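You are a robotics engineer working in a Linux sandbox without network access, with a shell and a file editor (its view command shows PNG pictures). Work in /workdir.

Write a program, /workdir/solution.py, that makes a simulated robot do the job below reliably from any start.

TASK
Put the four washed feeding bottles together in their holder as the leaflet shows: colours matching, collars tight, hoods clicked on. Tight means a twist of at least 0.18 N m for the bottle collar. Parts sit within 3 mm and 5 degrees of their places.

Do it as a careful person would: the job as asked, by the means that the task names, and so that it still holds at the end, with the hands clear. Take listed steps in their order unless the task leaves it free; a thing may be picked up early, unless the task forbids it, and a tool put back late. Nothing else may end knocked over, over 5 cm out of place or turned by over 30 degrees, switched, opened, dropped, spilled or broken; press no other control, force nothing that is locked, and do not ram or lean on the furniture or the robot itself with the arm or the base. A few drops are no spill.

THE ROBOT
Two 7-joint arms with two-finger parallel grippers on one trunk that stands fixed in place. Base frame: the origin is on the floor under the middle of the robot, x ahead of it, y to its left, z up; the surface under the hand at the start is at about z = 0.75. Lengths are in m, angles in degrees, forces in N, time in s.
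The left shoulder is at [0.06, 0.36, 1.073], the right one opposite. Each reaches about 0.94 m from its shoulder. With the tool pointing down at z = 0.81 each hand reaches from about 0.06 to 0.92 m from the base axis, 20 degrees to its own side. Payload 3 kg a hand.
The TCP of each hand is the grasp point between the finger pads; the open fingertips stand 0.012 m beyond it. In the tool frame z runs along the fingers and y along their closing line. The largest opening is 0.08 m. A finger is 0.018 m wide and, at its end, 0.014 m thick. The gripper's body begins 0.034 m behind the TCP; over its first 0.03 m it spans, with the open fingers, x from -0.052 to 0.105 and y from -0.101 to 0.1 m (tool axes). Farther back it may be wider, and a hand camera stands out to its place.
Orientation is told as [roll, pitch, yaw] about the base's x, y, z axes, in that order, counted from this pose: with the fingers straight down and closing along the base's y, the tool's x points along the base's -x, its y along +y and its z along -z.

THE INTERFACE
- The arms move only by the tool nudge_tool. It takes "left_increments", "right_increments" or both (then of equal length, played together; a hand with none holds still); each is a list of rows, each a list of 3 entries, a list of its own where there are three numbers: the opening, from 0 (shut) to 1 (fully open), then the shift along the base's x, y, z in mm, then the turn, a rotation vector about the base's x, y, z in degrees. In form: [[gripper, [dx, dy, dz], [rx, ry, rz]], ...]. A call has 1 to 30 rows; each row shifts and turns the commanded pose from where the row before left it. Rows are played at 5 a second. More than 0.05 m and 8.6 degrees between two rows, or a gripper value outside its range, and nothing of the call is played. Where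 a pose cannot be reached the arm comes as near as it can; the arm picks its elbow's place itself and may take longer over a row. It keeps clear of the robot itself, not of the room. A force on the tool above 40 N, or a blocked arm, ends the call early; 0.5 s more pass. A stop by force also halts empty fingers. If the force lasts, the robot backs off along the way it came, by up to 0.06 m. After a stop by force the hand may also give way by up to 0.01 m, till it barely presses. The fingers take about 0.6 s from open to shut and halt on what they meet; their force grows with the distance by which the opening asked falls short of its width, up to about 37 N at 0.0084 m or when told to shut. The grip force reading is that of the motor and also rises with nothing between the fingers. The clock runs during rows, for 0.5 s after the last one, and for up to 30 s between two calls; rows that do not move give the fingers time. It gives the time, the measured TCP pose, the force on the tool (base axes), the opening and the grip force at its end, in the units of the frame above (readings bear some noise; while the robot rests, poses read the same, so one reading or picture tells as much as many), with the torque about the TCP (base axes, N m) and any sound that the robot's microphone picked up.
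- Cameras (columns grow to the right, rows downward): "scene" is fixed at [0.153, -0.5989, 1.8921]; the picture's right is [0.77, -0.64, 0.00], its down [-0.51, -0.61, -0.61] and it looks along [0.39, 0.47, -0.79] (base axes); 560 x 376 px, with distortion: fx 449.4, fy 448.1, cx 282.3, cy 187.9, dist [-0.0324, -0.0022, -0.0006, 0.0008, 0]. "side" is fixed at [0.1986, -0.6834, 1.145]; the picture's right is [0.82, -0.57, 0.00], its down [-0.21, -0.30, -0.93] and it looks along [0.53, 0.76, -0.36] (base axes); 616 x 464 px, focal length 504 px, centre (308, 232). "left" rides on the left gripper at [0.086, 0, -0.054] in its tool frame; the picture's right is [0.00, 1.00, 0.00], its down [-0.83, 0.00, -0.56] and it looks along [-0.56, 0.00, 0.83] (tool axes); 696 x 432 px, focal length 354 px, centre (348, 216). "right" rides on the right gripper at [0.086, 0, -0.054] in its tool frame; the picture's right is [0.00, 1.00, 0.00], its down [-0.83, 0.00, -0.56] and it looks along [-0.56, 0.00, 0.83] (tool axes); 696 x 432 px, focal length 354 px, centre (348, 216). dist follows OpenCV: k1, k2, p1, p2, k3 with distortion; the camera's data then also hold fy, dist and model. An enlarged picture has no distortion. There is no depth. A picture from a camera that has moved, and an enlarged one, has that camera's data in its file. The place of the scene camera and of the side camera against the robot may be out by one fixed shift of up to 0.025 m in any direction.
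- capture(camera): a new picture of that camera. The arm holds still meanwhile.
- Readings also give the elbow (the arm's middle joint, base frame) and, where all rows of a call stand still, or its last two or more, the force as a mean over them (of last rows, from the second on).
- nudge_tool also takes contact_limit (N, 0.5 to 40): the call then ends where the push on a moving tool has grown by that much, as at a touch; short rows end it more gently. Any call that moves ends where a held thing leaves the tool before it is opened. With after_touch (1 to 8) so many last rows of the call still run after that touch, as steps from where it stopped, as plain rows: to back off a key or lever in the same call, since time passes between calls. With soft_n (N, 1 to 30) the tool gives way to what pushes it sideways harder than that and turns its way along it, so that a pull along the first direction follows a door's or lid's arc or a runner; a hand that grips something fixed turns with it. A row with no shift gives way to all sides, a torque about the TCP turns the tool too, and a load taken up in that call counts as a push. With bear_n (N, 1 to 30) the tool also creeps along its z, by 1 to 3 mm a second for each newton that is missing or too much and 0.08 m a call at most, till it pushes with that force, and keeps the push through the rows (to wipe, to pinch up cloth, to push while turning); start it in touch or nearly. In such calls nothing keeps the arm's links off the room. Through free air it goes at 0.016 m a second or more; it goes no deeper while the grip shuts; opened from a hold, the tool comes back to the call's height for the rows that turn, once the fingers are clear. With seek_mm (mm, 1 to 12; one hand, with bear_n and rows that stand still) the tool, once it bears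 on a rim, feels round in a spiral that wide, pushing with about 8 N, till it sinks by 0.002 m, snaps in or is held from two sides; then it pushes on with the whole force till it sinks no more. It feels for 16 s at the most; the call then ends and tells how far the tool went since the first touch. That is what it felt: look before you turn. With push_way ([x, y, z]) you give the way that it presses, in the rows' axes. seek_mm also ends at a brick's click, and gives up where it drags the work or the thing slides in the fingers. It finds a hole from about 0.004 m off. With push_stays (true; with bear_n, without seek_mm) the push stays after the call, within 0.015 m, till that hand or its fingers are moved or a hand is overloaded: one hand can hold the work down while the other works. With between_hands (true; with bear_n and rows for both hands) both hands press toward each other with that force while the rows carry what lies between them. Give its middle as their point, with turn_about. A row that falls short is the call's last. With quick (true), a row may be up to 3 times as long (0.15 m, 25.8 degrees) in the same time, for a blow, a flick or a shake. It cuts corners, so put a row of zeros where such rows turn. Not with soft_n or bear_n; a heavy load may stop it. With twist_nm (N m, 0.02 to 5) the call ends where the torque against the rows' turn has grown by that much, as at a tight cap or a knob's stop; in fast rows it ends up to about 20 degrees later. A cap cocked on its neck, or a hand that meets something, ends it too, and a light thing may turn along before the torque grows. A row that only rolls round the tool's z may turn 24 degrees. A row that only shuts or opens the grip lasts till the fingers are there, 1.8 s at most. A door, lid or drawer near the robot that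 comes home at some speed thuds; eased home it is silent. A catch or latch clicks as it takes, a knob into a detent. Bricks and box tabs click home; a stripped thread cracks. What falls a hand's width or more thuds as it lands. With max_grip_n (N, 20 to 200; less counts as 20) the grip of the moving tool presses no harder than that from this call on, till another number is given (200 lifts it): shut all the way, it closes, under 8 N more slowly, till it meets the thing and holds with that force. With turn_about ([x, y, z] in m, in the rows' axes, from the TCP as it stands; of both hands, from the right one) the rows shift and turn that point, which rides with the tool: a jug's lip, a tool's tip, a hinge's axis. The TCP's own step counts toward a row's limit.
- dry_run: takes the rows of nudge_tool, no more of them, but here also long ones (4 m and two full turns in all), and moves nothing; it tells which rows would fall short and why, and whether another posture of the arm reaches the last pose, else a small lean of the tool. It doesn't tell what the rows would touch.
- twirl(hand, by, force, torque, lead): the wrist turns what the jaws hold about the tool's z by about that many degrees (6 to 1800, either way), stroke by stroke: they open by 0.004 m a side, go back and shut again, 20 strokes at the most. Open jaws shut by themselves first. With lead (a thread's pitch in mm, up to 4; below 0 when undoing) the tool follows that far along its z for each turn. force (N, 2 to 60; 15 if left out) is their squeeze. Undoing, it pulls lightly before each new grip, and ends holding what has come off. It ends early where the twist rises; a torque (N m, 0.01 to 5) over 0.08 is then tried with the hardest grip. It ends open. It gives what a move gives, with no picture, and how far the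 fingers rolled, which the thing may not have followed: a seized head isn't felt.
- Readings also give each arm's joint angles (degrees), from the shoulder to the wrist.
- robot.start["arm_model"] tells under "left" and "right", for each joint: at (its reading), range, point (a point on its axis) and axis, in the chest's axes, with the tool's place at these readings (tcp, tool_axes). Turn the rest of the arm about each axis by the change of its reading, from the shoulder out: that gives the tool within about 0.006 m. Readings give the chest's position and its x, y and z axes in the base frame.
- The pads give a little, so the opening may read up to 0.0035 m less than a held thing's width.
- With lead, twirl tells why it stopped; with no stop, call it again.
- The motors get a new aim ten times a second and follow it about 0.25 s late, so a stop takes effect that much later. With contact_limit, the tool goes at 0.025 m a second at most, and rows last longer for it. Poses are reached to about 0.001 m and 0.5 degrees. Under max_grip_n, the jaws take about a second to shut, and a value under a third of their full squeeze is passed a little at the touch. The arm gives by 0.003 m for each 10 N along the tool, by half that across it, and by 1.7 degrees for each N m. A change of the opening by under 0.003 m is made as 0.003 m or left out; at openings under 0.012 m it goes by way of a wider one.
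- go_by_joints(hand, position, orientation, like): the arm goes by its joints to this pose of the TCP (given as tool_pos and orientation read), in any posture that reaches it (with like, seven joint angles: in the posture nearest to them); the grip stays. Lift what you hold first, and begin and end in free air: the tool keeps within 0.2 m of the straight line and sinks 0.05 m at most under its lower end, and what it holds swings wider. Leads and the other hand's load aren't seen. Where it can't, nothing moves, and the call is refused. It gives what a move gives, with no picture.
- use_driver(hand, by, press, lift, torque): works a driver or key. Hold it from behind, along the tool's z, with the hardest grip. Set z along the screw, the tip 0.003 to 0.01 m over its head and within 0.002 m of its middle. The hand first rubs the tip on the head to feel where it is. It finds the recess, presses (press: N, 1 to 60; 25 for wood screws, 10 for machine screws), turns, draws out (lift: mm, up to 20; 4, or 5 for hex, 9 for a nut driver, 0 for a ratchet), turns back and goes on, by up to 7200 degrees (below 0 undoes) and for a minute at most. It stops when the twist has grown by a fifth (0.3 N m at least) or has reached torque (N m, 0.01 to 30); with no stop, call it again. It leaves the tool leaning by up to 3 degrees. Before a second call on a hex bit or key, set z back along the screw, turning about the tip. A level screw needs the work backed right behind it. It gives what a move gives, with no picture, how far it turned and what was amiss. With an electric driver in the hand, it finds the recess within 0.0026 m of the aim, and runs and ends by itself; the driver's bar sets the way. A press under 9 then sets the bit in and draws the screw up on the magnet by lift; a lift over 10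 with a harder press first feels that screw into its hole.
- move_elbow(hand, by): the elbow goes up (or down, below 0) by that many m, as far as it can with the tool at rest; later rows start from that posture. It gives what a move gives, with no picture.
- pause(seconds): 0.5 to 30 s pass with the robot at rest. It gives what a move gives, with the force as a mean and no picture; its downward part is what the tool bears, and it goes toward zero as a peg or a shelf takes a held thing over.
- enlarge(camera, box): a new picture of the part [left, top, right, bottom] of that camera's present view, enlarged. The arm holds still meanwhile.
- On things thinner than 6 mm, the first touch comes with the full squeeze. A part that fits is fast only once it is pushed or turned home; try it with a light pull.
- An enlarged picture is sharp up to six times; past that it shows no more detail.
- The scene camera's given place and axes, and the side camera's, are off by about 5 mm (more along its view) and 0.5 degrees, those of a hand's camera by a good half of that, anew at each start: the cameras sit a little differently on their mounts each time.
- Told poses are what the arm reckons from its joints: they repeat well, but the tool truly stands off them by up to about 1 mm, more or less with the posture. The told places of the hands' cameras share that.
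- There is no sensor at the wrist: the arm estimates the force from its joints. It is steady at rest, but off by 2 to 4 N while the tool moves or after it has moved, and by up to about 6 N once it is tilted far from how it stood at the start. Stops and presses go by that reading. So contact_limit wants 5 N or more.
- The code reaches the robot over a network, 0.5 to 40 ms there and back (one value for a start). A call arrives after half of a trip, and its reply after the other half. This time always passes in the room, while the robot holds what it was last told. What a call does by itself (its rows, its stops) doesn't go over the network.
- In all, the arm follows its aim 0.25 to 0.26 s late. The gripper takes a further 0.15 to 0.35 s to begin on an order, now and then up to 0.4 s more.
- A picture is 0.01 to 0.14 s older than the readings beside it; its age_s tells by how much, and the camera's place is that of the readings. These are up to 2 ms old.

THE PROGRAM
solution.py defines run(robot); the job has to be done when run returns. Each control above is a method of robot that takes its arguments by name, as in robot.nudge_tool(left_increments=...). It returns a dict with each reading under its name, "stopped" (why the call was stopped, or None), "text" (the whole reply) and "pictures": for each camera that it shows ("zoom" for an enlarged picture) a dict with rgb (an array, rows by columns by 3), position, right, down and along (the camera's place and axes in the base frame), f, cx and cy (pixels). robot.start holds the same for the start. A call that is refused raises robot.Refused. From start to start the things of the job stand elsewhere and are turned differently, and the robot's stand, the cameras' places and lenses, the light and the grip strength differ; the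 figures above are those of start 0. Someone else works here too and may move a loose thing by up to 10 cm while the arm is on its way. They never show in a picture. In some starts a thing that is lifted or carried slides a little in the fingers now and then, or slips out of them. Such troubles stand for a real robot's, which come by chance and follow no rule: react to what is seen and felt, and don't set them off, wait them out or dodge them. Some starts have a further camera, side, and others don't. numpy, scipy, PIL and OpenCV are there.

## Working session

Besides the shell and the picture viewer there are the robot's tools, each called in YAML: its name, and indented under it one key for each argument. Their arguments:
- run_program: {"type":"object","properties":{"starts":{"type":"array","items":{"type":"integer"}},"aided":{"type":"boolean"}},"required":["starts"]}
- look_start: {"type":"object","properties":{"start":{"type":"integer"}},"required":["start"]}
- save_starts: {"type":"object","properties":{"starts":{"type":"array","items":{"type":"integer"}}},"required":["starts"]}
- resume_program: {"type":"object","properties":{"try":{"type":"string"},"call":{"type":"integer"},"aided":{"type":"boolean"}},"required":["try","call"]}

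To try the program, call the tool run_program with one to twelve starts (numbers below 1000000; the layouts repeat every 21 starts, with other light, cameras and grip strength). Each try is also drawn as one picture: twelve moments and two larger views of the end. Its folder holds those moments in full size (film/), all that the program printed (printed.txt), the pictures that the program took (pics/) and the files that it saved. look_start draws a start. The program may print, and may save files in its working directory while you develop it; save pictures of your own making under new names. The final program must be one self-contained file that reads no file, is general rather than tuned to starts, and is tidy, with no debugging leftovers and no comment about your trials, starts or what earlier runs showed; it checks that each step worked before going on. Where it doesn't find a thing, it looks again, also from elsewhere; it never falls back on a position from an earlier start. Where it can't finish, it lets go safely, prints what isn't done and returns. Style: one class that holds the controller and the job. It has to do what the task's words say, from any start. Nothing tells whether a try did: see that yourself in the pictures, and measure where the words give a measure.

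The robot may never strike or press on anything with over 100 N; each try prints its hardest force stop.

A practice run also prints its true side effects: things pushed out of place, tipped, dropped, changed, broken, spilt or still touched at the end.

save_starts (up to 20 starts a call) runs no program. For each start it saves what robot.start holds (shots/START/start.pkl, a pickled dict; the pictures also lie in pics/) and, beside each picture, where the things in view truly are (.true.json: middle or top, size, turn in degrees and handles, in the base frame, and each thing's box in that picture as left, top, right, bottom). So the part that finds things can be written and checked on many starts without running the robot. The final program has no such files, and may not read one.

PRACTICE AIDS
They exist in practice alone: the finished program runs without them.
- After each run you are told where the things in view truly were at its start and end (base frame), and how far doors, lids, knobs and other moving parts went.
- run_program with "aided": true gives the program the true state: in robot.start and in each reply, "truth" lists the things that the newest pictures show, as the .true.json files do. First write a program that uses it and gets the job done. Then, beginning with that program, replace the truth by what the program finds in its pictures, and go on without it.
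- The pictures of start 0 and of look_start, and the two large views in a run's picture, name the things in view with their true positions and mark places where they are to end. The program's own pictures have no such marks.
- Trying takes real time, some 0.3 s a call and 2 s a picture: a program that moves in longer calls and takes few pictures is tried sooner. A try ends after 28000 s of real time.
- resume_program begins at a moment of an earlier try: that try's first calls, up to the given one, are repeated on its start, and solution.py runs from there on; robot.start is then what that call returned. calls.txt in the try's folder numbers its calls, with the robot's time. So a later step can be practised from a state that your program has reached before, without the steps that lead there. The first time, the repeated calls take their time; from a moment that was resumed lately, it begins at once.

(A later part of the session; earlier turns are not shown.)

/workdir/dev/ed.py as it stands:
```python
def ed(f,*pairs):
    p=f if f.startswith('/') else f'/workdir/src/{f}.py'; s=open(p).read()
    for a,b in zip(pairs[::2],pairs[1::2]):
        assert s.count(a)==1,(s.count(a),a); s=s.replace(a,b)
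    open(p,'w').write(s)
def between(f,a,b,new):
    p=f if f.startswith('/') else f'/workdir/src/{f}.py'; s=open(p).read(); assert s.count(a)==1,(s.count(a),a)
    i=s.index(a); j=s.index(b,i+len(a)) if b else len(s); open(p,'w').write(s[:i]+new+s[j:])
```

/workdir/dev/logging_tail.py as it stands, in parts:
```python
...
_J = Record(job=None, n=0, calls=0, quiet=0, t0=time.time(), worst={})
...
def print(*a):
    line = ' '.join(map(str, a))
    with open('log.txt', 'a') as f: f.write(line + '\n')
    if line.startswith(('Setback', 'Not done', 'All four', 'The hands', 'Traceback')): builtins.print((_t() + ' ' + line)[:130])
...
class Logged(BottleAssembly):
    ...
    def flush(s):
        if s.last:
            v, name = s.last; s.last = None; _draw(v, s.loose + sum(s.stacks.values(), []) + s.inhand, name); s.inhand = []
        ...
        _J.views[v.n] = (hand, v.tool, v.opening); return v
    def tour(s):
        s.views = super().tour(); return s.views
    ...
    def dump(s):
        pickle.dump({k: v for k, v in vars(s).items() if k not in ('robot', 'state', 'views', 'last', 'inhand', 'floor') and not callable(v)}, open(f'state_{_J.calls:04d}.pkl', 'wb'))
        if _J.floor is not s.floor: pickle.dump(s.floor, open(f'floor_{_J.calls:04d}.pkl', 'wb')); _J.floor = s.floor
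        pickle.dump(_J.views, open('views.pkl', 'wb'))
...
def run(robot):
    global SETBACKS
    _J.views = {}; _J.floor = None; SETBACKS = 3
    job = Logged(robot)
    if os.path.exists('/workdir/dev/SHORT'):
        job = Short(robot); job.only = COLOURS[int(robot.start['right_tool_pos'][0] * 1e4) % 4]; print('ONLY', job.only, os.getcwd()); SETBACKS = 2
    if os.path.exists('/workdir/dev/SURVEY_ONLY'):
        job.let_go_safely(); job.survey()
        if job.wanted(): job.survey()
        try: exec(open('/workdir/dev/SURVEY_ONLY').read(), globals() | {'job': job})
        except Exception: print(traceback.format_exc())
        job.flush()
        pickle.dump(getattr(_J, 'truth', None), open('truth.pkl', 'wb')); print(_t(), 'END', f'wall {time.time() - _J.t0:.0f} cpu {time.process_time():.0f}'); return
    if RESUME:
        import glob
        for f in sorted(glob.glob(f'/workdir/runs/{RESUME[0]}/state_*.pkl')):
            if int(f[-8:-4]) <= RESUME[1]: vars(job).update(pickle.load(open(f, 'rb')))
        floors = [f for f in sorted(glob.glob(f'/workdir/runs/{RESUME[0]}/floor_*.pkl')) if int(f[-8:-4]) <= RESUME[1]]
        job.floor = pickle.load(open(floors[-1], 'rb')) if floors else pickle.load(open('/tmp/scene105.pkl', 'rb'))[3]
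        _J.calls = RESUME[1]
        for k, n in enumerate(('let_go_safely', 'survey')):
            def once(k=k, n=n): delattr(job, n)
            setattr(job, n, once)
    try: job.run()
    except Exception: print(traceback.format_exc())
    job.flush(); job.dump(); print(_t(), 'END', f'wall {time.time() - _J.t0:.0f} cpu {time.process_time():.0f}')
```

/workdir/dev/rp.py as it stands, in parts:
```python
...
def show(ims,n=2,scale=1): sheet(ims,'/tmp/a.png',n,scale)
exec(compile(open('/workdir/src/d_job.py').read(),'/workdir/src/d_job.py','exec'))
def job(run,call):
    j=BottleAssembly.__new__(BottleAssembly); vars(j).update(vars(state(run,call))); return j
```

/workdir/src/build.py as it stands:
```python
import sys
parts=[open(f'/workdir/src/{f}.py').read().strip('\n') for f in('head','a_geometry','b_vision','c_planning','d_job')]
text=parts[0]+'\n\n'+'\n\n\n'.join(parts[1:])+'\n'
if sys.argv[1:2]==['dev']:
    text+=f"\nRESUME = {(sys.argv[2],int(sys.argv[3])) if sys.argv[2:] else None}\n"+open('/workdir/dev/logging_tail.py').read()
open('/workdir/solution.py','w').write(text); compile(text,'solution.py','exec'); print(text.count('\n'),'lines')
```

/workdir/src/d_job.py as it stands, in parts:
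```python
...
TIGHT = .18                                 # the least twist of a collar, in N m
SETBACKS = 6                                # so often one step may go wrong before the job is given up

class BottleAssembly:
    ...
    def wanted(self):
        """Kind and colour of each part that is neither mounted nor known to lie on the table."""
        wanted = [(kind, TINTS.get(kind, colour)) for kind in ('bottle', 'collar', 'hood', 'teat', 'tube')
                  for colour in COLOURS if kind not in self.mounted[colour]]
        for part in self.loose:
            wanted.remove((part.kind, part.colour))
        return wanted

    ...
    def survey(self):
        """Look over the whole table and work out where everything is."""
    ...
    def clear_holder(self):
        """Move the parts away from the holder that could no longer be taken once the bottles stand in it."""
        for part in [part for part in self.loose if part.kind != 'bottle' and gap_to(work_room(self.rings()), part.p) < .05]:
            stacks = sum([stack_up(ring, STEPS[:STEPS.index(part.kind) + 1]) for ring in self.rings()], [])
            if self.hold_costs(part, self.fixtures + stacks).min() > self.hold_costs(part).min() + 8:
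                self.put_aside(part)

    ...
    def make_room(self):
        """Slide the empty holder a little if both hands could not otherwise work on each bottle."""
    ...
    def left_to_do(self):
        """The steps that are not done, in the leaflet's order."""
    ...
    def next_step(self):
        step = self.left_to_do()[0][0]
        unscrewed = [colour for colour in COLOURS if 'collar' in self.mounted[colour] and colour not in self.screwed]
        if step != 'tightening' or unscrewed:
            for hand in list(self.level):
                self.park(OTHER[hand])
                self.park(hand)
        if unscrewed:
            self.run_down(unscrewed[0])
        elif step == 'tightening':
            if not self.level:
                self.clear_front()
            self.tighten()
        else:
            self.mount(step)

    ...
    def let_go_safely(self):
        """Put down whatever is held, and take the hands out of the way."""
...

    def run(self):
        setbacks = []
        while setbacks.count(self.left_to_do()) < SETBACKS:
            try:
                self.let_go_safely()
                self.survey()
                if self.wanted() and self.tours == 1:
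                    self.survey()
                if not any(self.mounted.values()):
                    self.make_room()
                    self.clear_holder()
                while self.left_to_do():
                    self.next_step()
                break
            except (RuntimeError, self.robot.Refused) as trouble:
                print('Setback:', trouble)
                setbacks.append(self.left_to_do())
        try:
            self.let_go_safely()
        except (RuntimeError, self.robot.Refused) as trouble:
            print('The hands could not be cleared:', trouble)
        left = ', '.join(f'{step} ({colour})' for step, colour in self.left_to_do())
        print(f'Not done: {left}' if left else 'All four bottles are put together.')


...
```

```bash
cd /workdir && cat > /tmp/e5.py <<'EOF'
from ed import *
D='/workdir/src/d_job.py'
between(D,'    def run(self):','''        try:
            self.let_go_safely()
        except (RuntimeError, self.robot.Refused) as trouble:
            print('The hands''','''    def get_bearings(self):
        """Find out how things stand, at the start and after a setback."""
        self.let_go_safely()
        self.survey()
        if self.wanted() and self.tours == 1:
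            self.survey()
        if not any(self.mounted.values()):
            self.make_room()
            self.clear_holder()

    def run(self):
        tries, known = [], False
        while self.left_to_do() and tries.count(self.left_to_do()) < TRIES:
            tries.append(self.left_to_do())
            try:
                if not known:
                    self.get_bearings()
                known = True
                self.next_step()
            except (RuntimeError, self.robot.Refused) as trouble:
                print('Setback:', trouble)
                known = False
''')
ed(D,"SETBACKS = 6                                # so often one step may go wrong before the job is given up","TRIES = 10                                  # so many goes without progress, and the job is given up",
"        step = self.left_to_do()[0][0]\n","        step, _ = self.left_to_do()[0]\n")
ed('/workdir/dev/logging_tail.py',"    global SETBACKS\n","","; SETBACKS = 3","","; SETBACKS = 2","",
"    def tour(s):","""    def get_bearings(s):
        s.bearings = getattr(s, 'bearings', 0) + 1
        if s.bearings > 6 or time.time() - _J.t0 > 4200: raise KeyboardInterrupt
        super().get_bearings()
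    def tour(s):""",
"    except Exception: print(traceback.format_exc())\n    job.flush(); job.dump()","    except (Exception, KeyboardInterrupt): print(traceback.format_exc())\n    job.flush(); job.dump()")
EOF
./py /tmp/e5.py && python3 src/build.py dev && rm dev/SHORT && ./py dev/sim.py 14 | cut -c1-200 | head -3
```

```text
1973 lines
L14 left 0 robot 1130s calls 563 cpu 67 
  bottle | L:pi 0°c1.0 >pi 0°c1.0 | L:bl 0°c1.1 >bl 0°c1.1 | L:gr 0°c1.0 >gr 0°c1.2 | L:ye 15°c1.5 >ye 15°c1.4 
  tube | L:wh(71) 11°c1.6 >gr 60°c3.9 | L:wh(73) J 43°c2.8 >pi 30°c2.5 | L:wh(79) 19°c1.6 >ye 60°c3.7 | L:wh(78) 35°c2.7 >bl 45°c2.7 
```

run_program:
  starts: [273,275,278,282,285,288]
  aided: true

```text
start 273: the program ran to its end; ended at 1851 s after 1080 calls; force stops 0; side effects: none; picture: runs/034_start273/film.png
truly, at the start (base frame, m): bottle holder middle [0.67, 0.134, 0.767], turned -91.0 degrees; feeding bottle middle [0.649, 0.405, 0.814], turned -91.0 degrees; vent tube middle [0.478, 0.367, 0.77], turned -18.0 degrees; rubber teat middle [0.533, -0.115, 0.777], turned -67.0 degrees; feeding bottle middle [0.641, 0.533, 0.814], turned 18.0 degrees; vent tube middle [0.469, 0.466, 0.77], turned -167.0 degrees; rubber teat middle [0.466, -0.079, 0.774], turned -61.0 degrees; feeding bottle middle [0.763, 0.415, 0.814], turned 48.0 degrees; vent tube middle [0.515, 0.43, 0.77], turned -56.0 degrees; rubber teat middle [0.675, -0.088, 0.777], turned -90.0 degrees; feeding bottle middle [0.567, 0.516, 0.814], turned -90.0 degrees; vent tube middle [0.73, 0.535, 0.77], turned 35.0 degrees; rubber teat middle [0.835, -0.154, 0.769], turned -93.0 degrees; bottle collar middle [0.605, -0.134, 0.768], turned 13.0 degrees; bottle hood middle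 [0.741, -0.071, 0.781], turned 103.0 degrees; bottle collar middle [0.943, -0.267, 0.76], turned -126.0 degrees
truly, at the end (base frame, m): bottle holder middle [0.671, 0.127, 0.767], turned -87.0 degrees; feeding bottle middle [0.665, 0.244, 0.816], turned 109.0 degrees; vent tube middle [0.672, 0.089, 0.847], turned -159.0 degrees; rubber teat middle [0.677, 0.011, 0.894], turned 135.0 degrees; feeding bottle middle [0.669, 0.167, 0.816], turned -144.0 degrees; vent tube middle [0.669, 0.166, 0.847], turned 19.0 degrees; rubber teat middle [0.665, 0.244, 0.894], turned 167.0 degrees; feeding bottle middle [0.673, 0.089, 0.816], turned -110.0 degrees; vent tube middle [0.665, 0.244, 0.847], turned 156.0 degrees; rubber teat middle [0.669, 0.167, 0.894], turned 111.0 degrees; feeding bottle middle [0.676, 0.011, 0.816], turned 115.0 degrees; vent tube middle [0.677, 0.012, 0.847], turned 45.0 degrees; rubber teat middle [0.672, 0.089, 0.894], turned 109.0 degrees; bottle collar middle [0.665, 0.244, 0.871], turned 9.0 degrees; bottle hood middle [0.665, 0.244, 0.898], turned 38.0 degrees; bottle collar middle [0.669, 0.167, 0.871], turned -77.0 degrees
[282 t444] Setback: the tube does not go onto the pink place
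[1080 t1851] All four bottles are put together.

start 275: the program ran to its end; ended at 1975 s after 1109 calls; force stops 0; side effects: none; picture: runs/034_start275/film.png
truly, at the start (base frame, m): bottle holder middle [0.702, 0.13, 0.767], turned -94.0 degrees; feeding bottle middle [0.725, 0.443, 0.814], turned -90.0 degrees; vent tube middle [0.598, 0.355, 0.77], turned -1.0 degrees; rubber teat middle [0.514, -0.123, 0.774], turned -101.0 degrees; feeding bottle middle [0.529, 0.507, 0.814], turned -103.0 degrees; vent tube middle [0.655, 0.505, 0.77], turned 150.0 degrees; rubber teat middle [0.645, -0.088, 0.777], turned -90.0 degrees; feeding bottle middle [0.905, 0.32, 0.803], turned -175.0 degrees; vent tube middle [0.604, 0.498, 0.77], turned -93.0 degrees; rubber teat middle [0.615, -0.319, 0.769], turned 61.0 degrees; feeding bottle middle [0.608, 0.424, 0.814], turned 41.0 degrees; vent tube middle [0.868, 0.392, 0.791], turned -95.0 degrees; rubber teat middle [0.763, -0.066, 0.777], turned -26.0 degrees; bottle collar middle [0.638, -0.153, 0.768], turned 160.0 degrees; bottle hood middle [0.853, -0.146, 0.78], turned 88.0 degrees; bottle collar middle [0.917, -0.285, 0.76], turned 102.0 degrees
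truly, at the end (base frame, m): bottle holder middle [0.703, 0.119, 0.767], turned -86.0 degrees; feeding bottle middle [0.695, 0.235, 0.816], turned -166.0 degrees; vent tube middle [0.695, 0.235, 0.847], turned -38.0 degrees; rubber teat middle [0.695, 0.235, 0.894], turned -155.0 degrees; feeding bottle middle [0.699, 0.157, 0.816], turned 50.0 degrees; vent tube middle [0.704, 0.08, 0.847], turned -24.0 degrees; rubber teat middle [0.699, 0.157, 0.894], turned 104.0 degrees; feeding bottle middle [0.704, 0.08, 0.816], turned 15.0 degrees; vent tube middle [0.709, 0.002, 0.847], turned 148.0 degrees; rubber teat middle [0.709, 0.002, 0.894], turned -98.0 degrees; feeding bottle middle [0.709, 0.002, 0.816], turned -129.0 degrees; vent tube middle [0.699, 0.158, 0.847], turned 102.0 degrees; rubber teat middle [0.704, 0.08, 0.894], turned 156.0 degrees; bottle collar middle [0.695, 0.235, 0.871], turned -152.0 degrees; bottle hood middle [0.695, 0.235, 0.898], turned 88.0 degrees; bottle collar middle [0.699, 0.157, 0.871], turned 79.0 degrees
[285 t469] Setback: the amber teat is not where it was
[395 t646] Setback: the teat is not in the left hand
[494 t810] Setback: the teat does not sit right on the pink place
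[877 t1554] Setback: the pink collar did not get tight
[1109 t1975] All four bottles are put together.

start 278: the program ran to its end; ended at 2088 s after 1177 calls; force stops 0; side effects: none; picture: runs/034_start278/film.png
truly, at the start (base frame, m): bottle holder middle [0.613, 0.084, 0.767], turned -95.0 degrees; feeding bottle middle [0.48, 0.493, 0.814], turned 56.0 degrees; vent tube middle [0.405, 0.437, 0.77], turned -49.0 degrees; rubber teat middle [0.465, -0.131, 0.777], turned -31.0 degrees; feeding bottle middle [0.401, 0.362, 0.814], turned 95.0 degrees; vent tube middle [0.578, 0.391, 0.77], turned 104.0 degrees; rubber teat middle [0.505, -0.322, 0.777], turned -91.0 degrees; feeding bottle middle [0.662, 0.422, 0.814], turned 75.0 degrees; vent tube middle [0.608, 0.314, 0.77], turned -7.0 degrees; rubber teat middle [0.575, -0.138, 0.777], turned -90.0 degrees; feeding bottle middle [0.506, 0.345, 0.814], turned -30.0 degrees; vent tube middle [0.712, 0.321, 0.767], turned -121.0 degrees; rubber teat middle [0.808, -0.293, 0.769], turned -11.0 degrees; bottle collar middle [0.495, -0.215, 0.768], turned -90.0 degrees; bottle hood middle [0.814, -0.21, 0.773], turned -72.0 degrees; bottle collar middle [0.655, -0.215, 0.768], turned -90.0 degrees
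truly, at the end (base frame, m): bottle holder middle [0.615, 0.072, 0.767], turned -87.0 degrees; feeding bottle middle [0.607, 0.189, 0.816], turned -108.0 degrees; vent tube middle [0.616, 0.032, 0.847], turned -128.0 degrees; rubber teat middle [0.607, 0.189, 0.894], turned 164.0 degrees; feeding bottle middle [0.612, 0.111, 0.816], turned 12.0 degrees; vent tube middle [0.621, -0.045, 0.847], turned -35.0 degrees; rubber teat middle [0.611, 0.111, 0.894], turned 108.0 degrees; feeding bottle middle [0.617, 0.032, 0.816], turned -82.0 degrees; vent tube middle [0.608, 0.189, 0.847], turned -29.0 degrees; rubber teat middle [0.621, -0.045, 0.894], turned 113.0 degrees; feeding bottle middle [0.621, -0.045, 0.816], turned 168.0 degrees; vent tube middle [0.612, 0.111, 0.847], turned -100.0 degrees; rubber teat middle [0.616, 0.032, 0.894], turned 179.0 degrees; bottle collar middle [0.607, 0.189, 0.871], turned -70.0 degrees; bottle hood middle [0.607, 0.189, 0.898], turned -97.0 degrees; bottle collar middle [0.612, 0.111, 0.871], turned -123.0 degrees
[303 t516] Setback: the holder is not where it was
[357 t618] Setback: the white tube is not where it was
[879 t1564] Setback: the holder is not where it was
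[1111 t1969] Setback: the hood is not in the right hand
[1177 t2088] All four bottles are put together.

start 282: the program ran to its end; ended at 1823 s after 1023 calls; force stops 0; side effects: none; picture: runs/034_start282/film.png
truly, at the start (base frame, m): bottle holder middle [0.73, -0.022, 0.767], turned -95.0 degrees; feeding bottle middle [0.655, 0.292, 0.814], turned -32.0 degrees; vent tube middle [0.749, 0.22, 0.77], turned 39.0 degrees; rubber teat middle [0.565, -0.238, 0.777], turned -90.0 degrees; feeding bottle middle [0.57, 0.283, 0.814], turned -87.0 degrees; vent tube middle [0.654, 0.197, 0.807], turned -87.0 degrees; rubber teat middle [0.645, -0.238, 0.777], turned -90.0 degrees; feeding bottle middle [0.8, 0.34, 0.814], turned 97.0 degrees; vent tube middle [0.55, 0.345, 0.77], turned -166.0 degrees; rubber teat middle [0.681, -0.472, 0.769], turned -132.0 degrees; feeding bottle middle [0.665, 0.376, 0.814], turned 140.0 degrees; vent tube middle [0.906, 0.188, 0.762], turned 77.0 degrees; rubber teat middle [0.854, -0.242, 0.775], turned 136.0 degrees; bottle collar middle [0.645, -0.315, 0.768], turned -90.0 degrees; bottle hood middle [0.828, -0.442, 0.78], turned -131.0 degrees; bottle collar middle [0.835, -0.308, 0.768], turned 1.0 degrees
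truly, at the end (base frame, m): bottle holder middle [0.732, -0.023, 0.767], turned -95.0 degrees; feeding bottle middle [0.742, 0.094, 0.816], turned 169.0 degrees; vent tube middle [0.728, -0.062, 0.847], turned -42.0 degrees; rubber teat middle [0.736, 0.016, 0.894], turned 108.0 degrees; feeding bottle middle [0.736, 0.016, 0.816], turned 128.0 degrees; vent tube middle [0.742, 0.094, 0.847], turned 114.0 degrees; rubber teat middle [0.728, -0.062, 0.894], turned 106.0 degrees; feeding bottle middle [0.728, -0.061, 0.816], turned -64.0 degrees; vent tube middle [0.736, 0.017, 0.847], turned -20.0 degrees; rubber teat middle [0.722, -0.14, 0.894], turned 67.0 degrees; feeding bottle middle [0.722, -0.139, 0.816], turned -128.0 degrees; vent tube middle [0.722, -0.14, 0.847], turned 108.0 degrees; rubber teat middle [0.742, 0.094, 0.894], turned -37.0 degrees; bottle collar middle [0.742, 0.094, 0.871], turned -95.0 degrees; bottle hood middle [0.828, -0.442, 0.78], turned -131.0 degrees; bottle collar middle [0.736, 0.016, 0.871], turned -35.0 degrees
[287 t505] Setback: the left hand has no room at the white tube
[333 t600] Setback: the left hand has no room at the white tube
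[441 t804] Setback: the teat is not in the right hand
[792 t1404] Setback: it found no way there; nothing moved
[987 t1776] Setback: there is no room to hold the pink bottle
[1023 t1823] Setback: there is no room to hold the pink bottle
[1023 t1823] Traceback (most recent call last):
  File "solution.py", line 1971, in run
    try: job.run()
         ~~~~~~~^^
  Fi

start 285: the program ran to its end; ended at 1612 s after 931 calls; force stops 0; side effects: none; picture: runs/034_start285/film.png
truly, at the start (base frame, m): bottle holder middle [0.652, 0.082, 0.767], turned -87.0 degrees; feeding bottle middle [0.619, 0.505, 0.814], turned 13.0 degrees; vent tube middle [0.574, 0.417, 0.77], turned -114.0 degrees; rubber teat middle [0.512, -0.141, 0.777], turned -89.0 degrees; feeding bottle middle [0.485, 0.443, 0.814], turned -53.0 degrees; vent tube middle [0.605, 0.345, 0.77], turned -114.0 degrees; rubber teat middle [0.568, -0.142, 0.777], turned -164.0 degrees; feeding bottle middle [0.791, 0.245, 0.806], turned 141.0 degrees; vent tube middle [0.688, 0.308, 0.77], turned 122.0 degrees; rubber teat middle [0.672, -0.139, 0.777], turned -89.0 degrees; feeding bottle middle [0.633, 0.419, 0.814], turned -11.0 degrees; vent tube middle [0.809, 0.497, 0.767], turned -59.0 degrees; rubber teat middle [0.735, -0.115, 0.777], turned 30.0 degrees; bottle collar middle [0.593, -0.217, 0.768], turned -89.0 degrees; bottle hood middle [0.793, -0.336, 0.779], turned 73.0 degrees; bottle collar middle [0.79, -0.245, 0.768], turned -127.0 degrees
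truly, at the end (base frame, m): bottle holder middle [0.654, 0.085, 0.767], turned -87.0 degrees; feeding bottle middle [0.648, 0.202, 0.816], turned -147.0 degrees; vent tube middle [0.651, 0.123, 0.847], turned 154.0 degrees; rubber teat middle [0.648, 0.202, 0.894], turned 104.0 degrees; feeding bottle middle [0.651, 0.123, 0.816], turned 102.0 degrees; vent tube middle [0.655, 0.046, 0.847], turned -56.0 degrees; rubber teat middle [0.654, 0.046, 0.894], turned 33.0 degrees; feeding bottle middle [0.655, 0.046, 0.816], turned -35.0 degrees; vent tube middle [0.66, -0.032, 0.847], turned -41.0 degrees; rubber teat middle [0.651, 0.123, 0.894], turned 111.0 degrees; feeding bottle middle [0.66, -0.032, 0.816], turned -171.0 degrees; vent tube middle [0.648, 0.202, 0.847], turned 163.0 degrees; rubber teat middle [0.66, -0.032, 0.894], turned -131.0 degrees; bottle collar middle [0.648, 0.202, 0.871], turned -48.0 degrees; bottle hood middle [0.648, 0.202, 0.898], turned 164.0 degrees; bottle collar middle [0.651, 0.123, 0.871], turned -162.0 degrees
[931 t1612] All four bottles are put together.

start 288: the program ran to its end; ended at 2012 s after 1117 calls; force stops 0; side effects: none; picture: runs/034_start288/film.png
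truly, at the start (base frame, m): bottle holder middle [0.667, 0.138, 0.767], turned -92.0 degrees; feeding bottle middle [0.499, 0.489, 0.814], turned -118.0 degrees; vent tube middle [0.473, 0.329, 0.767], turned 170.0 degrees; rubber teat middle [0.494, -0.091, 0.777], turned -87.0 degrees; feeding bottle middle [0.578, 0.55, 0.814], turned -41.0 degrees; vent tube middle [0.696, 0.551, 0.769], turned -34.0 degrees; rubber teat middle [0.575, -0.321, 0.769], turned 136.0 degrees; feeding bottle middle [0.869, 0.54, 0.775], turned -83.0 degrees; vent tube middle [0.698, 0.404, 0.77], turned 15.0 degrees; rubber teat middle [0.508, -0.236, 0.777], turned -169.0 degrees; feeding bottle middle [0.551, 0.397, 0.814], turned -122.0 degrees; vent tube middle [0.759, 0.329, 0.791], turned -60.0 degrees; rubber teat middle [0.734, -0.078, 0.777], turned -87.0 degrees; bottle collar middle [0.636, -0.173, 0.768], turned -161.0 degrees; bottle hood middle [0.875, -0.152, 0.773], turned 48.0 degrees; bottle collar middle [0.789, -0.23, 0.766], turned -162.0 degrees
truly, at the end (base frame, m): bottle holder middle [0.668, 0.127, 0.767], turned -92.0 degrees; feeding bottle middle [0.672, 0.244, 0.816], turned 126.0 degrees; vent tube middle [0.672, 0.244, 0.847], turned -175.0 degrees; rubber teat middle [0.669, 0.166, 0.894], turned 104.0 degrees; feeding bottle middle [0.668, 0.166, 0.816], turned 155.0 degrees; vent tube middle [0.665, 0.089, 0.847], turned 179.0 degrees; rubber teat middle [0.663, 0.01, 0.894], turned -18.0 degrees; feeding bottle middle [0.666, 0.089, 0.816], turned -161.0 degrees; vent tube middle [0.663, 0.01, 0.847], turned 163.0 degrees; rubber teat middle [0.665, 0.089, 0.894], turned 32.0 degrees; feeding bottle middle [0.663, 0.01, 0.816], turned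 78.0 degrees; vent tube middle [0.669, 0.166, 0.847], turned 136.0 degrees; rubber teat middle [0.671, 0.244, 0.894], turned 126.0 degrees; bottle collar middle [0.672, 0.244, 0.871], turned 148.0 degrees; bottle hood middle [0.672, 0.244, 0.898], turned 63.0 degrees; bottle collar middle [0.668, 0.166, 0.871], turned -142.0 degrees
[177 t313] Setback: it found no way there; nothing moved
[390 t699] Setback: the white tube is not where it was
[651 t1146] Setback: the right hand missed the green collar
[1117 t2012] All four bottles are put together.
```

View /workdir/runs/034_start285/film.png

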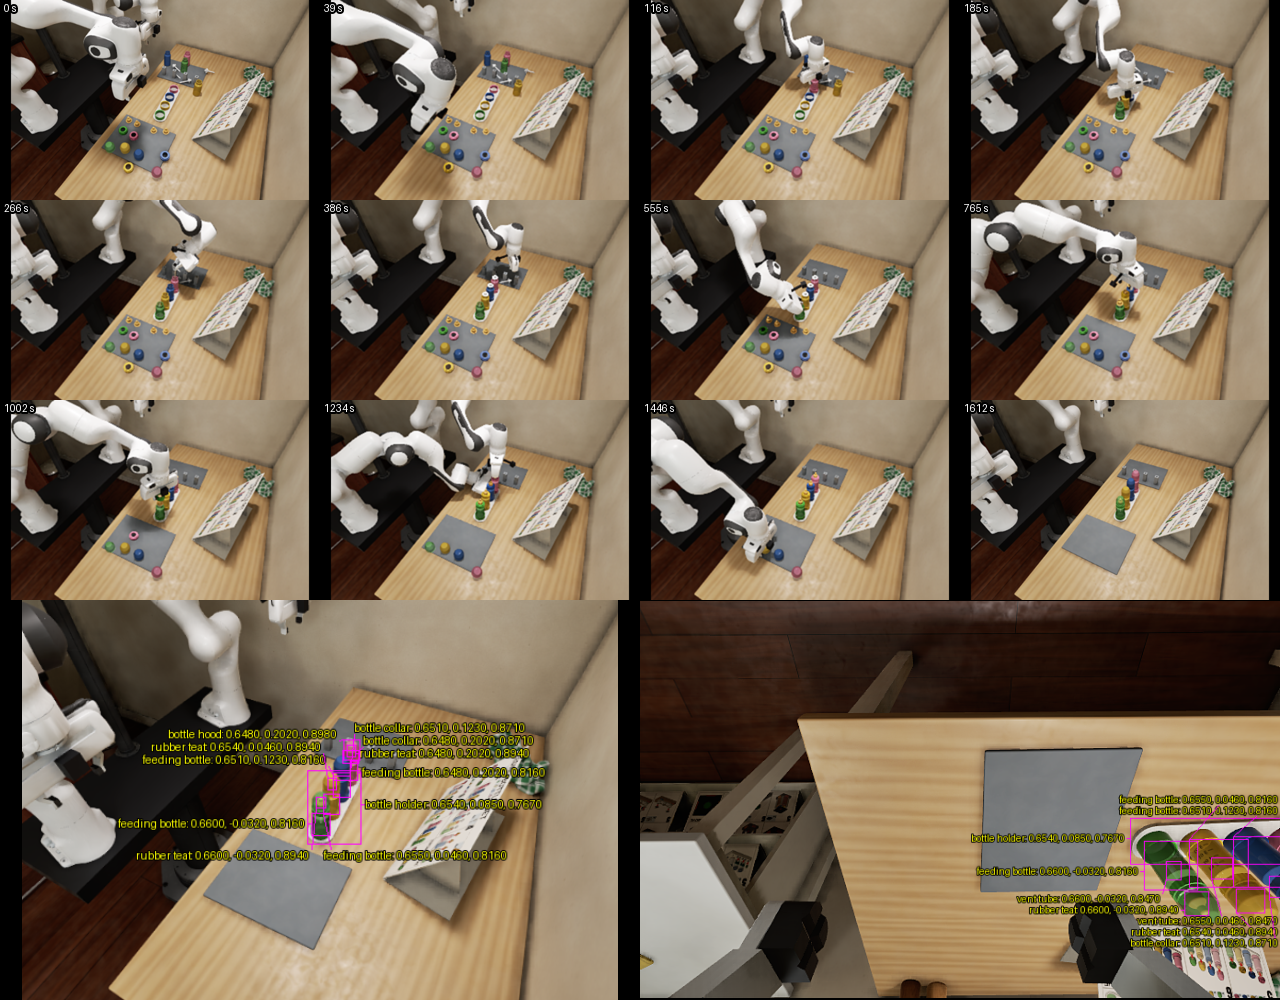

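```bash
cd /workdir && python3 src/build.py && cp solution.py dev/solution_clean_v1.py; for r in 273 275; do echo == $r; grep -B9 -A1 FAILED runs/034_start$r/log.txt | cut -c1-250; tail -1 runs/034_start$r/log.txt; done
```

```text
1811 lines
== 273
[259 t411]    down [ 0.5 -0.6  4.8] F [-0.1, -0.4, 2.6] tilt 46
[267 t419]    held d[-1.   0.2 -1.6] da[-0.1 -0.5  0.1] q0.29 w0.0125 f39.9  ERR [0.4 0.  8. ] tilt 0
[267 t419]    stack pink [664.4 245.2 760. ] d[-0.   0.2 -0. ] off-ring [-0.2  0. ] q [0.0, 0.56]  ERR [ 0.4  1.2 -0. ] tilt 0
[270 t427]    stop stopped in row 25 (left hand): the force on the tool changed by as much as was asked None [0.6647, 0.2466, 0.898] F [-0.1, -1.3, 0.7] w 0.0125
[270 t427]    down [ 0.8 -0.   8.1] F [-0.1, -1.3, 0.7] tilt 45
[278 t434]    held d[ 0.4 -0.1 -0.5] da[ 0.  -0.1 -0. ] q0.32 w0.0125 f40.2  ERR [0.7 0.9 8.4] tilt 0
[278 t434]    stack pink [664.4 245.3 760. ] d[-0.   0.1 -0. ] off-ring [-0.3 -0. ] q [0.0, 0.56]  ERR [ 0.4  1.3 -0. ] tilt 0
[281 t443]    stop stopped in row 25 (left hand): the force on the tool changed by as much as was asked None [0.6645, 0.2458, 0.8979] F [-0.6, 0.0, 0.7] w 0.0125
[281 t443]    down [ 0.4 -0.2  8.1] F [-0.6, 0.0, 0.7] tilt 45
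[282 t444] FAILED
Setback: the tube does not go onto the pink place
[1080 t1851] END wall 4110 cpu 189
== 275
[265 t438]    held d[-1.4 -0.6  1.4] da[ 0.   1.  -0.1] q0.66 w0.0129 f33.7  ERR [-0.4 -0.6 -1.7] tilt 78
[272 t446]    held d[ 0.4  0.7 -1.4] da[-0.1  0.1  0.2] q0.30 w0.0129 f34.0  ERR [-0.1 -0.4  0.1] tilt 0
[272 t446]    stack pink [690.5 238.7 760. ] d[-2.3  1.2  0. ] off-ring [-0.1 -0.7] q [0.0, 0.84]  ERR [-2.5  2.7  0. ] tilt 0
[275 t454]    down [ 0.1 -0.6  0.6] F [2.6, 1.0, 1.7] tilt 61
[280 t460]    stack pink [691.1 238.  760. ] d[ 0.6 -0.7 -0. ] off-ring [ 0.2 -1. ] q [0.0, 0.5]  ERR [-1.9  2.  -0. ] tilt 0
[280 t460]    seated tube/white [691.6 237.2 805.5] t0 q0.81 off [ 0.5 -0.8 -0.5]  ERR [-1.4  1.4 -0.5] tilt 0
[280 t460] STEP teat wall 806 cpu 81
[280 t460]  take left teat/amber [644.7 -87.7 759. ] t0 q0.64 slant 0 w0.025
[285 t469]    seen teat/amber [644.9 -87.5 759. ] t0 q0.02 moved [ 0.2  0.2 -0. ]  tool [-0.1, -0.2, -75.3] w 0.08 0.1
[285 t469] FAILED
Setback: the amber teat is not where it was
--
[375 t614]    down [ 0.5 -0.2  0.1] F [0.3, -1.0, 1.0] tilt 17
[380 t619]    stack yellow [703.9  81.1 760. ] d[-0.  0. -0.] off-ring [-0.9  0.7] q [0.39, 0.51, 0.12]  ERR [-0.1  0.1 -0. ] tilt 0
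[380 t619]    seated teat/amber [703.5  81.  874.7] t0 q0.68 off [-0.3 -0.2 -0.3]  ERR [-0.4  0.9 -0.5] tilt 0
[380 t619] STEP teat wall 1084 cpu 114
[380 t619]  take left teat/amber [ 520.2 -123.5  757.1] t20 q0.58 slant -15 w0.025
[390 t640]    down [-0.  -0.   0.1] F [1.1, 0.4, -0.1] tilt 11
[391 t642]    stop stopped in row 3 (left hand): the held thing left the tool None [0.5141, -0.1219, 0.774] F [1.0, -0.3, -0.1] w 0.0175
[392 t644]    seen teat/amber [ 520.6 -121.7  757. ] t21 q0.75 moved [ 0.2  1.8 -0.1]  ERR [1.  1.2 0.6] tilt 22 tool [10.4, 3.0, -150.7] w 0.0173 18.7
[395 t646]    lost teat/amber [ 522.9 -120.7  828.3] t28 q0.17 0.0216 0.0
[395 t646] FAILED
Setback: the teat is not in the left hand
--
[473 t784]    stop stopped in row 3 (left hand): the held thing left the tool None [0.57, -0.1194, 0.7749] F [0.2, 1.4, -0.9] w 0.0214
[474 t785]    seen teat/amber [ 560.6 -131.3  776.5] t110 q0.83 moved [0.6 1.3 0. ]  ERR [-0.4  1.1  0.9] tilt 110 tool [0.5, 35.2, 55.3] w 0.0214 3.4
[477 t787]    held d[0.6 0.3 0.2] da[-0.1  0.   0.3] q0.74 w0.0214 f3.0  ERR [-0.1  0.8  0.8] tilt 110
[484 t797]    held d[ 0.8 -0.  -0.7] da[ 0.1 -0.2 -0.3] q0.66 w0.0214 f3.2  ERR [-0.5  1.9 -1.3] tilt 0
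[484 t797]    stack pink [693.4 236.6 760. ] d[ 0.3 -0.6 -0. ] off-ring [-0.  -0.8] q [0.0, 0.52, 0.32]  ERR [ 0.4  0.6 -0. ] tilt 0
[487 t802]    down [ 0.4 -0.2  0.5] F [2.3, -0.2, 0.7] tilt 75
[489 t805]    down [ 0.3  0.  -0.7] F [1.7, 0.1, 1.4] tilt 75
[494 t810]    stack pink [693.3 245.8 760. ] d[-0.1  9.2  0. ] off-ring [1.7 0.3] q [0.0, 0.0, 0.16]  ERR [ 0.3  9.8 -0. ] tilt 0
[494 t810]    seated teat/amber [693.3 237.6 874.2] t0 q0.73 off [-0.  -8.2 -0.8]  ERR [-0.8  1.6 -1. ] tilt 0
[494 t810] FAILED
Setback: the teat does not sit right on the pink place
--
[833 t1472]    twist left True [(0.08, -0.06), (0.06, -0.03), (0.52, -0.47), (0.44, -0.61), (0.51, -0.63), (0.6, -0.67)] F [-0.1, 0.9, -0.7] [-0.8, 1.0, -0.2] [44.6, 57.7, -2.8, 88.1, -130.6, 61.4, -23.9]
[839 t1486] STEP tightening wall 3029 cpu 202
[843 t1490]    stack green [710.9   2.9 760. ] d[-4.   0.6 -0. ] off-ring [ 0.6 -0.3] q [0.0, 0.0, 0.0, 0.31, 0.35]  ERR [-0.1 -0.1 -0. ] tilt 0
[851 t1508]    stack green [711.3   2.7 760. ] d[ 0.4 -0.2  0. ] off-ring [ 0.5 -0.2] q [0.61, 0.56, 0.0, 0.65, 0.42]  ERR [ 0.3  0.7 -0. ] tilt 0
[854 t1514]    down [-0.3 -0.1  0.1] F [-0.4, 0.7, 0.0] tilt 0
[863 t1527]    twist left True [(0.15, -0.3), (0.18, -0.33), (0.37, -0.54), (0.42, -0.67), (0.6, -0.8), (0.59, -0.87), (0.49, -0.88), (0.63, -0.96)] F [0.1, -1.0, -0.4] [-1.4, 1.3, -0.9] [41.1, 51.2, -5.8, 100.3, -141.4, 60.8, -13.8]
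[869 t1541] STEP tightening wall 3234 cpu 204
[873 t1546]    stack pink [694.4 234.4 760. ] d[-1.8 -2.4  0. ] off-ring [ 1.3 -0.3] q [0.0, 0.0, 0.0, 0.41, 0.37]  ERR [-0.6 -0.6 -0. ] tilt 0
[875 t1551]    stop stopped in row 13 (right hand): the force on the tool changed by as much as was asked None [0.6902, 0.2333, 0.881] F [-0.5, -1.3, -1.1] w 0.0658
[877 t1554] FAILED
Setback: the pink collar did not get tight
[1109 t1975] END wall 4307 cpu 244
```

```bash
cd /workdir && for r in 278 282 288; do echo == $r; grep -B6 -A1 FAILED runs/034_start$r/log.txt | cut -c1-230; grep -E 'ROOM|SURVEY|weak' runs/034_start$r/log.txt | cut -c1-200; done
```

```text
== 278
[276 t483] STEP tube wall 776 cpu 85
[276 t483]  take left tube/white [434.1  33.4 753.9] t78 q0.00 slant 45 w0.015
[292 t504]    down [-0.1 -0.1  0.6] F [0.8, -3.1, -0.3] tilt 34
[293 t506]    seen tube/white [434.3  33.1 754. ] t79 q0.39 moved [-4.4 -0.5 -0.4]  ERR [0.  1.  0.1] tilt 78 tool [-4.1, -33.8, -79.2] w 0.0136 41.1
[296 t508]    held d[-1.   0.5  0.4] da[-0.1  0.2 -0.1] q0.42 w0.0136 f41.2  ERR [0.8 0.3 0.1] tilt 78
[303 t516]    held d[-0.4  0.7 -1. ] da[-0.2  0.8 -0.2] q0.49 w0.0136 f41.3  ERR [ 1.3 -1.6  0.2] tilt 2
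[303 t516] FAILED
Setback: the holder is not where it was
--
[312 t530]    down [-0.2  0.3 -0.5] F [1.4, -2.2, 2.3] tilt 34
[349 t580] SURVEY [0.614  0.0724 0.76  ] 4 blocks; wanted [] cpu 22 [array([0.6, 0.6, 5.2]), array([ 1. , -1. ,  2.7])]
   weak: []
[349 t580] STEP tube wall 950 cpu 113
[349 t580]  take left tube/white [495.   33.2 754.4] t78 q0.59 slant 45 w0.015
[357 t618]    seen tube/white [493.   32.  756.5] t81 q0.29 moved [-1.9 -0.8 -0. ]  ERR [-1.  -0.6  0.8] tilt 78 tool [9.5, -32.8, -91.0] w 0.0798 0.1
[357 t618] FAILED
Setback: the white tube is not where it was
--
[847 t1506]    posture right [24.6, -54.8, -21.9, 149.0, -17.6, 83.8, 13.0] [50.8, 15.7, 4.4, 118.6, -115.3, 63.9, -41.1]
[851 t1510]    stack blue [612.1 109.9 760. ] d[-1.3  1.7  0. ] off-ring [-0.4 -0.4] q [0.0, 0.0, 0.0, 0.2, 0.37]  ERR [-1.  -0.1  0. ] tilt 0
[859 t1528]    stack blue [613.3 110.1 760. ] d[ 1.2  0.1 -0. ] off-ring [-0.4 -0.4] q [0.35, 0.44, 0.0, 0.47, 0.34]  ERR [0.2 0.  0. ] tilt 0
[862 t1535]    down [-1.  0.  0.] F [-1.9, 1.2, -0.5] tilt 0
[869 t1546]    twist left True [(0.09, 0.04), (0.11, 0.03), (0.59, -0.35), (0.66, -0.55), (0.52, -0.44), (0.48, -0.36)] F [-1.1, -1.3, 0.9] [3.2, -0.2, -3.4] [51.4, 52.0, 0.1, 99.6, -123.9, 69.9, -23.5]
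[875 t1560] STEP tightening wall 2939 cpu 228
[879 t1564] FAILED
Setback: the holder is not where it was
--
[1094 t1946]  take right hood/pink [ 814.6 -210.   750.4] t0 q0.60 slant -15 w0.048600000000000004
[1103 t1961]    down [ 0.  -0.1  0.7] F [-1.0, 0.3, -1.9] tilt 15
[1104 t1963]    seen hood/pink [ 813.5 -210.5  750.4] t0 q0.74 moved [-1.3 -0.7 -0.1]  ERR [-0.6 -0.6 -0.3] tilt 0 tool [-0.5, -15.3, 60.2] w 0.0479 7.2
[1107 t1965]    held d[-1.2  0.4  1.4] da[-0.4 -0.8  0.1] q0.78 w0.0479 f7.2  ERR [ 0.5  0.7 -1.2] tilt 0
[1109 t1968]    stop stopped in row 12 (right hand): the held thing left the tool thud [0.7229, -0.0348, 1.0026] F [1.2, -1.9, -2.6] w 0.0458
[1111 t1969]    lost hood/pink [722.6 -35.9 979.1] t5 q0.17 0.0458 0.0
[1111 t1969] FAILED
Setback: the hood is not in the right hand
[38 t52] SURVEY [0.6134 0.0835 0.76  ] 4 blocks; wanted [] cpu 29 [array([3.2, 0.5, 4.7]), array([ 1.1, -1. ,  2.7])]
   weak: []
[55 t110] ROOM [ -1.5 -11.7   0. ] [1.9, 1.7, 1.7, 1.8]
[349 t580] SURVEY [0.614  0.0724 0.76  ] 4 blocks; wanted [] cpu 22 [array([0.6, 0.6, 5.2]), array([ 1. , -1. ,  2.7])]
   weak: []
[394 t667] SURVEY [0.6138 0.0725 0.76  ] 4 blocks; wanted [] cpu 24 [array([0.6, 0.8, 5.2]), array([ 0.9, -1.2,  2.8])]
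   weak: []
[914 t1612] SURVEY [0.6149 0.0715 0.76  ] 4 blocks; wanted [] cpu 16 [array([0.4, 0.5, 5.2]), array([ 0.9, -1.2,  2.6])]
   weak: []
[1145 t2016] SURVEY [0.6152 0.0718 0.76  ] 4 blocks; wanted [] cpu 16 [array([0.8, 0.7, 5.1]), array([ 1.1, -1.1,  2.5])]
   weak: []
== 282
[275 t466]    down [ 0.4 -0.4  0.6] F [-1.7, 1.8, 5.3] tilt 45
[280 t471]    stack yellow [728.3 -62.7 760. ] d[-0.2 -0.1 -0. ] off-ring [0.7 0.5] q [0.34, 0.63]  ERR [ 0.3 -0.7 -0. ] tilt 0
[280 t471]    seated tube/white [728.8 -62.7 806.7] t0 q0.67 off [ 0.4 -0.   0.7]  ERR [0.9 0.  0.7] tilt 0
[280 t471] STEP tube wall 761 cpu 98
[280 t471]  take left tube/white [885.9 222.2 754.6] t79 q0.60 slant -90 w0.008
[287 t505]    seen tube/white [885.2 223.  754.5] t79 q0.55 moved [-0.8  0.8 -0.2]  ERR [0.2 0.7 0.4] tilt 78 tool [20.1, -11.3, -58.5] w 0.08 0.0
[287 t505] FAILED
Setback: the left hand has no room at the white tube
--
[324 t557] SURVEY [ 0.7305 -0.0231  0.76  ] 4 blocks; wanted [] cpu 22 [array([ 0.7, -0. ,  0.5]), array([-0. ,  0.3,  3.2])]
   weak: []
[324 t557] STEP tube wall 917 cpu 146
[324 t557]  take left tube/white [886.1 221.9 754.7] t79 q0.54 slant -90 w0.008
[326 t592]    posture left [-5.9, 42.7, 43.2, 69.8, -49.2, 54.5, -135.9] [-5.6, -50.1, -0.2, 149.6, -0.2, 80.4, -5.8]
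[333 t600]    seen tube/white [885.5 222.9 756. ] t81 q0.49 moved [-0.1  0.9 -0.2]  ERR [0.8 0.4 0.6] tilt 78 tool [20.2, -11.4, -59.1] w 0.08 0.2
[333 t600] FAILED
Setback: the left hand has no room at the white tube
--
[425 t777]  take right teat/amber [ 645.  -237.7  758.7] t1 q0.67 slant 0 w0.025
[427 t786]    posture right [-140.2, -45.7, 125.6, 79.2, 87.3, 106.8, 59.2] [-5.6, -49.8, -0.3, 149.4, 0.0, 80.4, -6.0]
[436 t799]    down [-1.  -0.1 -0.1] F [0.9, 1.2, 0.5] tilt 0
[437 t800]    stop stopped in row 2 (right hand): the held thing left the tool None [0.6435, -0.2382, 0.7752] F [1.2, 0.8, 0.5] w 0.0174
[438 t802]    seen teat/amber [ 644.6 -238.2  758.7] t0 q0.65 moved [-0.5 -0.3 -0. ]  ERR [-0.4 -0.2  0.4] tilt 1 tool [0.2, -0.6, 0.0] w 0.0182 23.0
[441 t804]    lost teat/amber [ 645.7 -238.4  824.1] t1 q0.37 0.0212 0.0
[441 t804] FAILED
Setback: the teat is not in the right hand
--
[775 t1383]    posture left [5.7, 50.8, 43.4, 51.5, -32.3, 87.4, -158.9] [-5.7, -50.1, -0.1, 149.6, -0.1, 80.3, -5.9]
[784 t1396]    down [-0.4  0.2 -0.1] F [-0.1, 0.9, 0.6] tilt 15
[785 t1398]    seen collar/pink [ 645.1 -315.3  758.1] t0 q0.60 moved [ 0.3 -0.2  0.1]  ERR [ 0.1 -0.2  0.1] tilt 0 tool [-0.2, -14.5, 60.2] w 0.0482 36.5
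[788 t1400]    held d[-0.2 -0.1 -0.7] da[-0.1 -0.2  0. ] q0.72 w0.0482 f36.7  ERR [-0.1 -0.3  0.7] tilt 0
[789 t1400]    DRY right [0.7419 0.0931 0.8821] [ -0. -15.  60.] right hand would fall short: row 5, 6, 7, 8, 9, 10 (row 5: joint 1 at its end (1 is at the shoulder); short by 0.066 m and 0.0 degrees; another posture of the arm re
[790 t1400]    DRY right [0.7419 0.0931 1.0821] [ -0. -15.  60.] right hand would fall short: row 5, 6, 7, 8 (row 5: joint 1 at its end (1 is at the shoulder); short by 0.081 m and 0.0 degrees; another posture of the arm reaches t
[792 t1404] FAILED
Setback: it found no way there; nothing moved
--
[959 t1723]    posture right [-29.7, -53.0, 17.4, 149.2, 13.8, 82.3, -20.9] [39.1, 21.5, 2.6, 109.7, -117.3, 59.0, -42.8]
[963 t1727]    stack blue [735.4  15.8 760. ] d[-0.1  0.5  0. ] off-ring [ 0.5 -0.1] q [0.0, 0.0, 0.0, 0.59, 0.29]  ERR [-0.6 -0.2  0. ] tilt 0
[971 t1745]    stack blue [737.9  15.9 760. ] d[ 2.5  0.1 -0. ] off-ring [ 0.4 -0. ] q [0.26, 0.6, 0.0, 0.53, 0.43]  ERR [ 1.9 -0.1  0. ] tilt 0
[974 t1752]    down [ 0.5  0.1 -0.9] F [-2.1, 0.0, -1.3] tilt 0
[981 t1762]    twist left True [(-0.12, -0.08), (-0.09, -0.11), (0.41, -0.48), (0.42, -0.53), (0.56, -0.76), (0.71, -0.88)] F [-1.6, -0.4, -0.6] [-0.8, 2.9, 0.9] [38.5, 57.5, 0.0, 88.3, -125.2, 65.1, -27.5]
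[987 t1776] STEP tightening wall 3536 cpu 322
[987 t1776] FAILED
Setback: there is no room to hold the pink bottle
[989 t1782]    posture right [40.9, 21.7, 0.5, 109.3, -116.9, 58.5, -42.5] [-5.8, -50.1, -0.2, 149.6, -0.1, 80.4, -5.9]
[1007 t1805]    posture left [-13.1, 35.6, 36.1, 79.3, -37.7, 45.2, -146.9] [-5.6, -50.1, -0.2, 149.5, -0.2, 80.6, -5.9]
[1023 t1823] SURVEY [ 0.7321 -0.023   0.76  ] 4 blocks; wanted [] cpu 17 [array([ 0.5, -0.1,  0.3]), array([-0. ,  0.4,  3.2])]
   weak: []
[1023 t1823] STEP tightening wall 3615 cpu 340
[1023 t1823] FAILED
Setback: there is no room to hold the pink bottle
[38 t51] SURVEY [ 0.7304 -0.0216  0.76  ] 4 blocks; wanted [] cpu 29 [array([0.4, 0.1, 0.4]), array([0.1, 0.6, 3.1])]
   weak: []
[55 t108] ROOM [-0.1 -2.  -0. ] [inf, 1.8, 1.8, 1.8]
[324 t557] SURVEY [ 0.7305 -0.0231  0.76  ] 4 blocks; wanted [] cpu 22 [array([ 0.7, -0. ,  0.5]), array([-0. ,  0.3,  3.2])]
   weak: []
[369 t655] SURVEY [ 0.7306 -0.0231  0.76  ] 4 blocks; wanted [] cpu 24 [array([ 0.7, -0.1,  0.4]), array([-0.1,  0.5,  3.2])]
   weak: []
[477 t854] SURVEY [ 0.7305 -0.0231  0.76  ] 4 blocks; wanted [] cpu 22 [array([-0.2,  0.8,  0.5]), array([-0.2,  0.5,  3.3])]
   weak: []
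[837 t1466] SURVEY [ 0.7315 -0.0226  0.76  ] 4 blocks; wanted [] cpu 17 [array([ 0.5, -0. , -0.1]), array([0.2, 0.7, 3.3])]
   weak: []
[1023 t1823] SURVEY [ 0.7321 -0.023   0.76  ] 4 blocks; wanted [] cpu 17 [array([ 0.5, -0.1,  0.3]), array([-0. ,  0.4,  3.2])]
   weak: []
== 288
[156 t284]    down [-0.2  0.5  0.5] F [-0.7, -1.9, -0.4] tilt 14
[159 t289] STEP bottle wall 482 cpu 73
[159 t289]  take left bottle/yellow [518.   71.3 774.9] t90 q0.00 slant 60 w0.05
[170 t304]    down [-0.2  0.3  0.3] F [-3.1, 0.3, 2.0] tilt 30
[171 t305]    seen bottle/yellow [518.2  70.1 774.6] t90 q0.82 moved [-0.3 -1.3 -0.4]  ERR [ 0.1  0.  -0.5] tilt 90 tool [-0.1, -30.1, -78.8] w 0.0486 32.4
[174 t308]    held d[ 0.7  0.7 -0.1] da[0.1 0.1 0.1] q0.58 w0.0486 f32.2  ERR [ 0.5 -0.1 -0.1] tilt 90
[177 t313] FAILED
Setback: it found no way there; nothing moved
--
[373 t674]  set down tube/white [521.1 178.7 753.9] t78 q0.00
[378 t683]    held d[-2.2  1.1  0.1] da[0.  0.  0.2] q0.67 w0.0065 f31.8  ERR [ 1.  -0.7 -0.2] tilt 78
[380 t686]    down [ 0.6 -0.3  0.3] F [0.1, -0.3, 1.2] tilt 12
[383 t691] STEP tube wall 1179 cpu 175
[383 t691]  take left tube/white [521.1 178.7 753.9] t78 q0.00 slant 45 w0.015
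[390 t699]    seen tube/white [517.5 177.4 754.5] t79 q0.22 moved [-2.5 -0.8 -0. ]  ERR [-0.5  0.5  0.4] tilt 78 tool [4.6, -32.8, -72.6] w 0.0794 0.1
[390 t699] FAILED
Setback: the white tube is not where it was
--
[637 t1119] STEP collar wall 1901 cpu 227
[637 t1119]  take right collar/green [ 793.4 -322.9  750.1] t1 q0.60 slant 0 w0.0492
[639 t1126]    posture left [-27.2, 40.3, 69.2, 88.8, -38.3, 77.6, -148.7] [-5.9, -50.0, 0.1, 149.6, 0.0, 80.4, -5.9]
[648 t1142]    stop stopped in row 11 (right hand): the force on the tool changed by as much as was asked None [0.7929, -0.3238, 0.7702] F [-0.8, 2.2, 0.7] w 0.0612
[648 t1142]    down [-0.2 -0.4  5.7] F [-0.8, 2.2, 0.7] tilt 0
[651 t1146]    seen collar/green [ 793.  -323.4  750. ] t0 q0.59 moved [-0.4 -0.4 -0. ]  tool [0.1, 0.3, 0.3] w 0.0802 0.0
[651 t1146] FAILED
Setback: the right hand missed the green collar
[38 t52] SURVEY [0.6674 0.1363 0.76  ] 4 blocks; wanted [] cpu 34 [array([ 1.1,  1.1, -0.3]), array([ 0.7,  0.5, -1.2])]
   weak: ['hood/green [ 484.  -318.9  754.4] t10 q0.81 s0.65']
[55 t111] ROOM [ -0.5 -10.   -0. ] [2.1, 1.8, 1.7, 1.7]
[225 t380] SURVEY [0.667  0.1263 0.76  ] 4 blocks; wanted [] cpu 24 [array([ 1.3,  1. , -0.2]), array([ 0.7,  0.3, -1.1])]
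   weak: ['hood/green [ 483.6 -318.8  754.6] t10 q0.71 s0.65']
[426 t748] SURVEY [0.667  0.1264 0.76  ] 4 blocks; wanted [] cpu 20 [array([0.8, 1.4, 0.1]), array([ 0.7,  0.3, -1.1])]
   weak: ['hood/green [ 483.9 -318.9  754.6] t9 q0.73 s0.65']
[687 t1196] SURVEY [0.6674 0.1262 0.76  ] 4 blocks; wanted [] cpu 20 [array([0.8, 1.4, 0.2]), array([ 0.5,  0.4, -1.3])]
   weak: ['hood/green [ 483.8 -318.8  754.5] t9 q0.73 s0.65']
```

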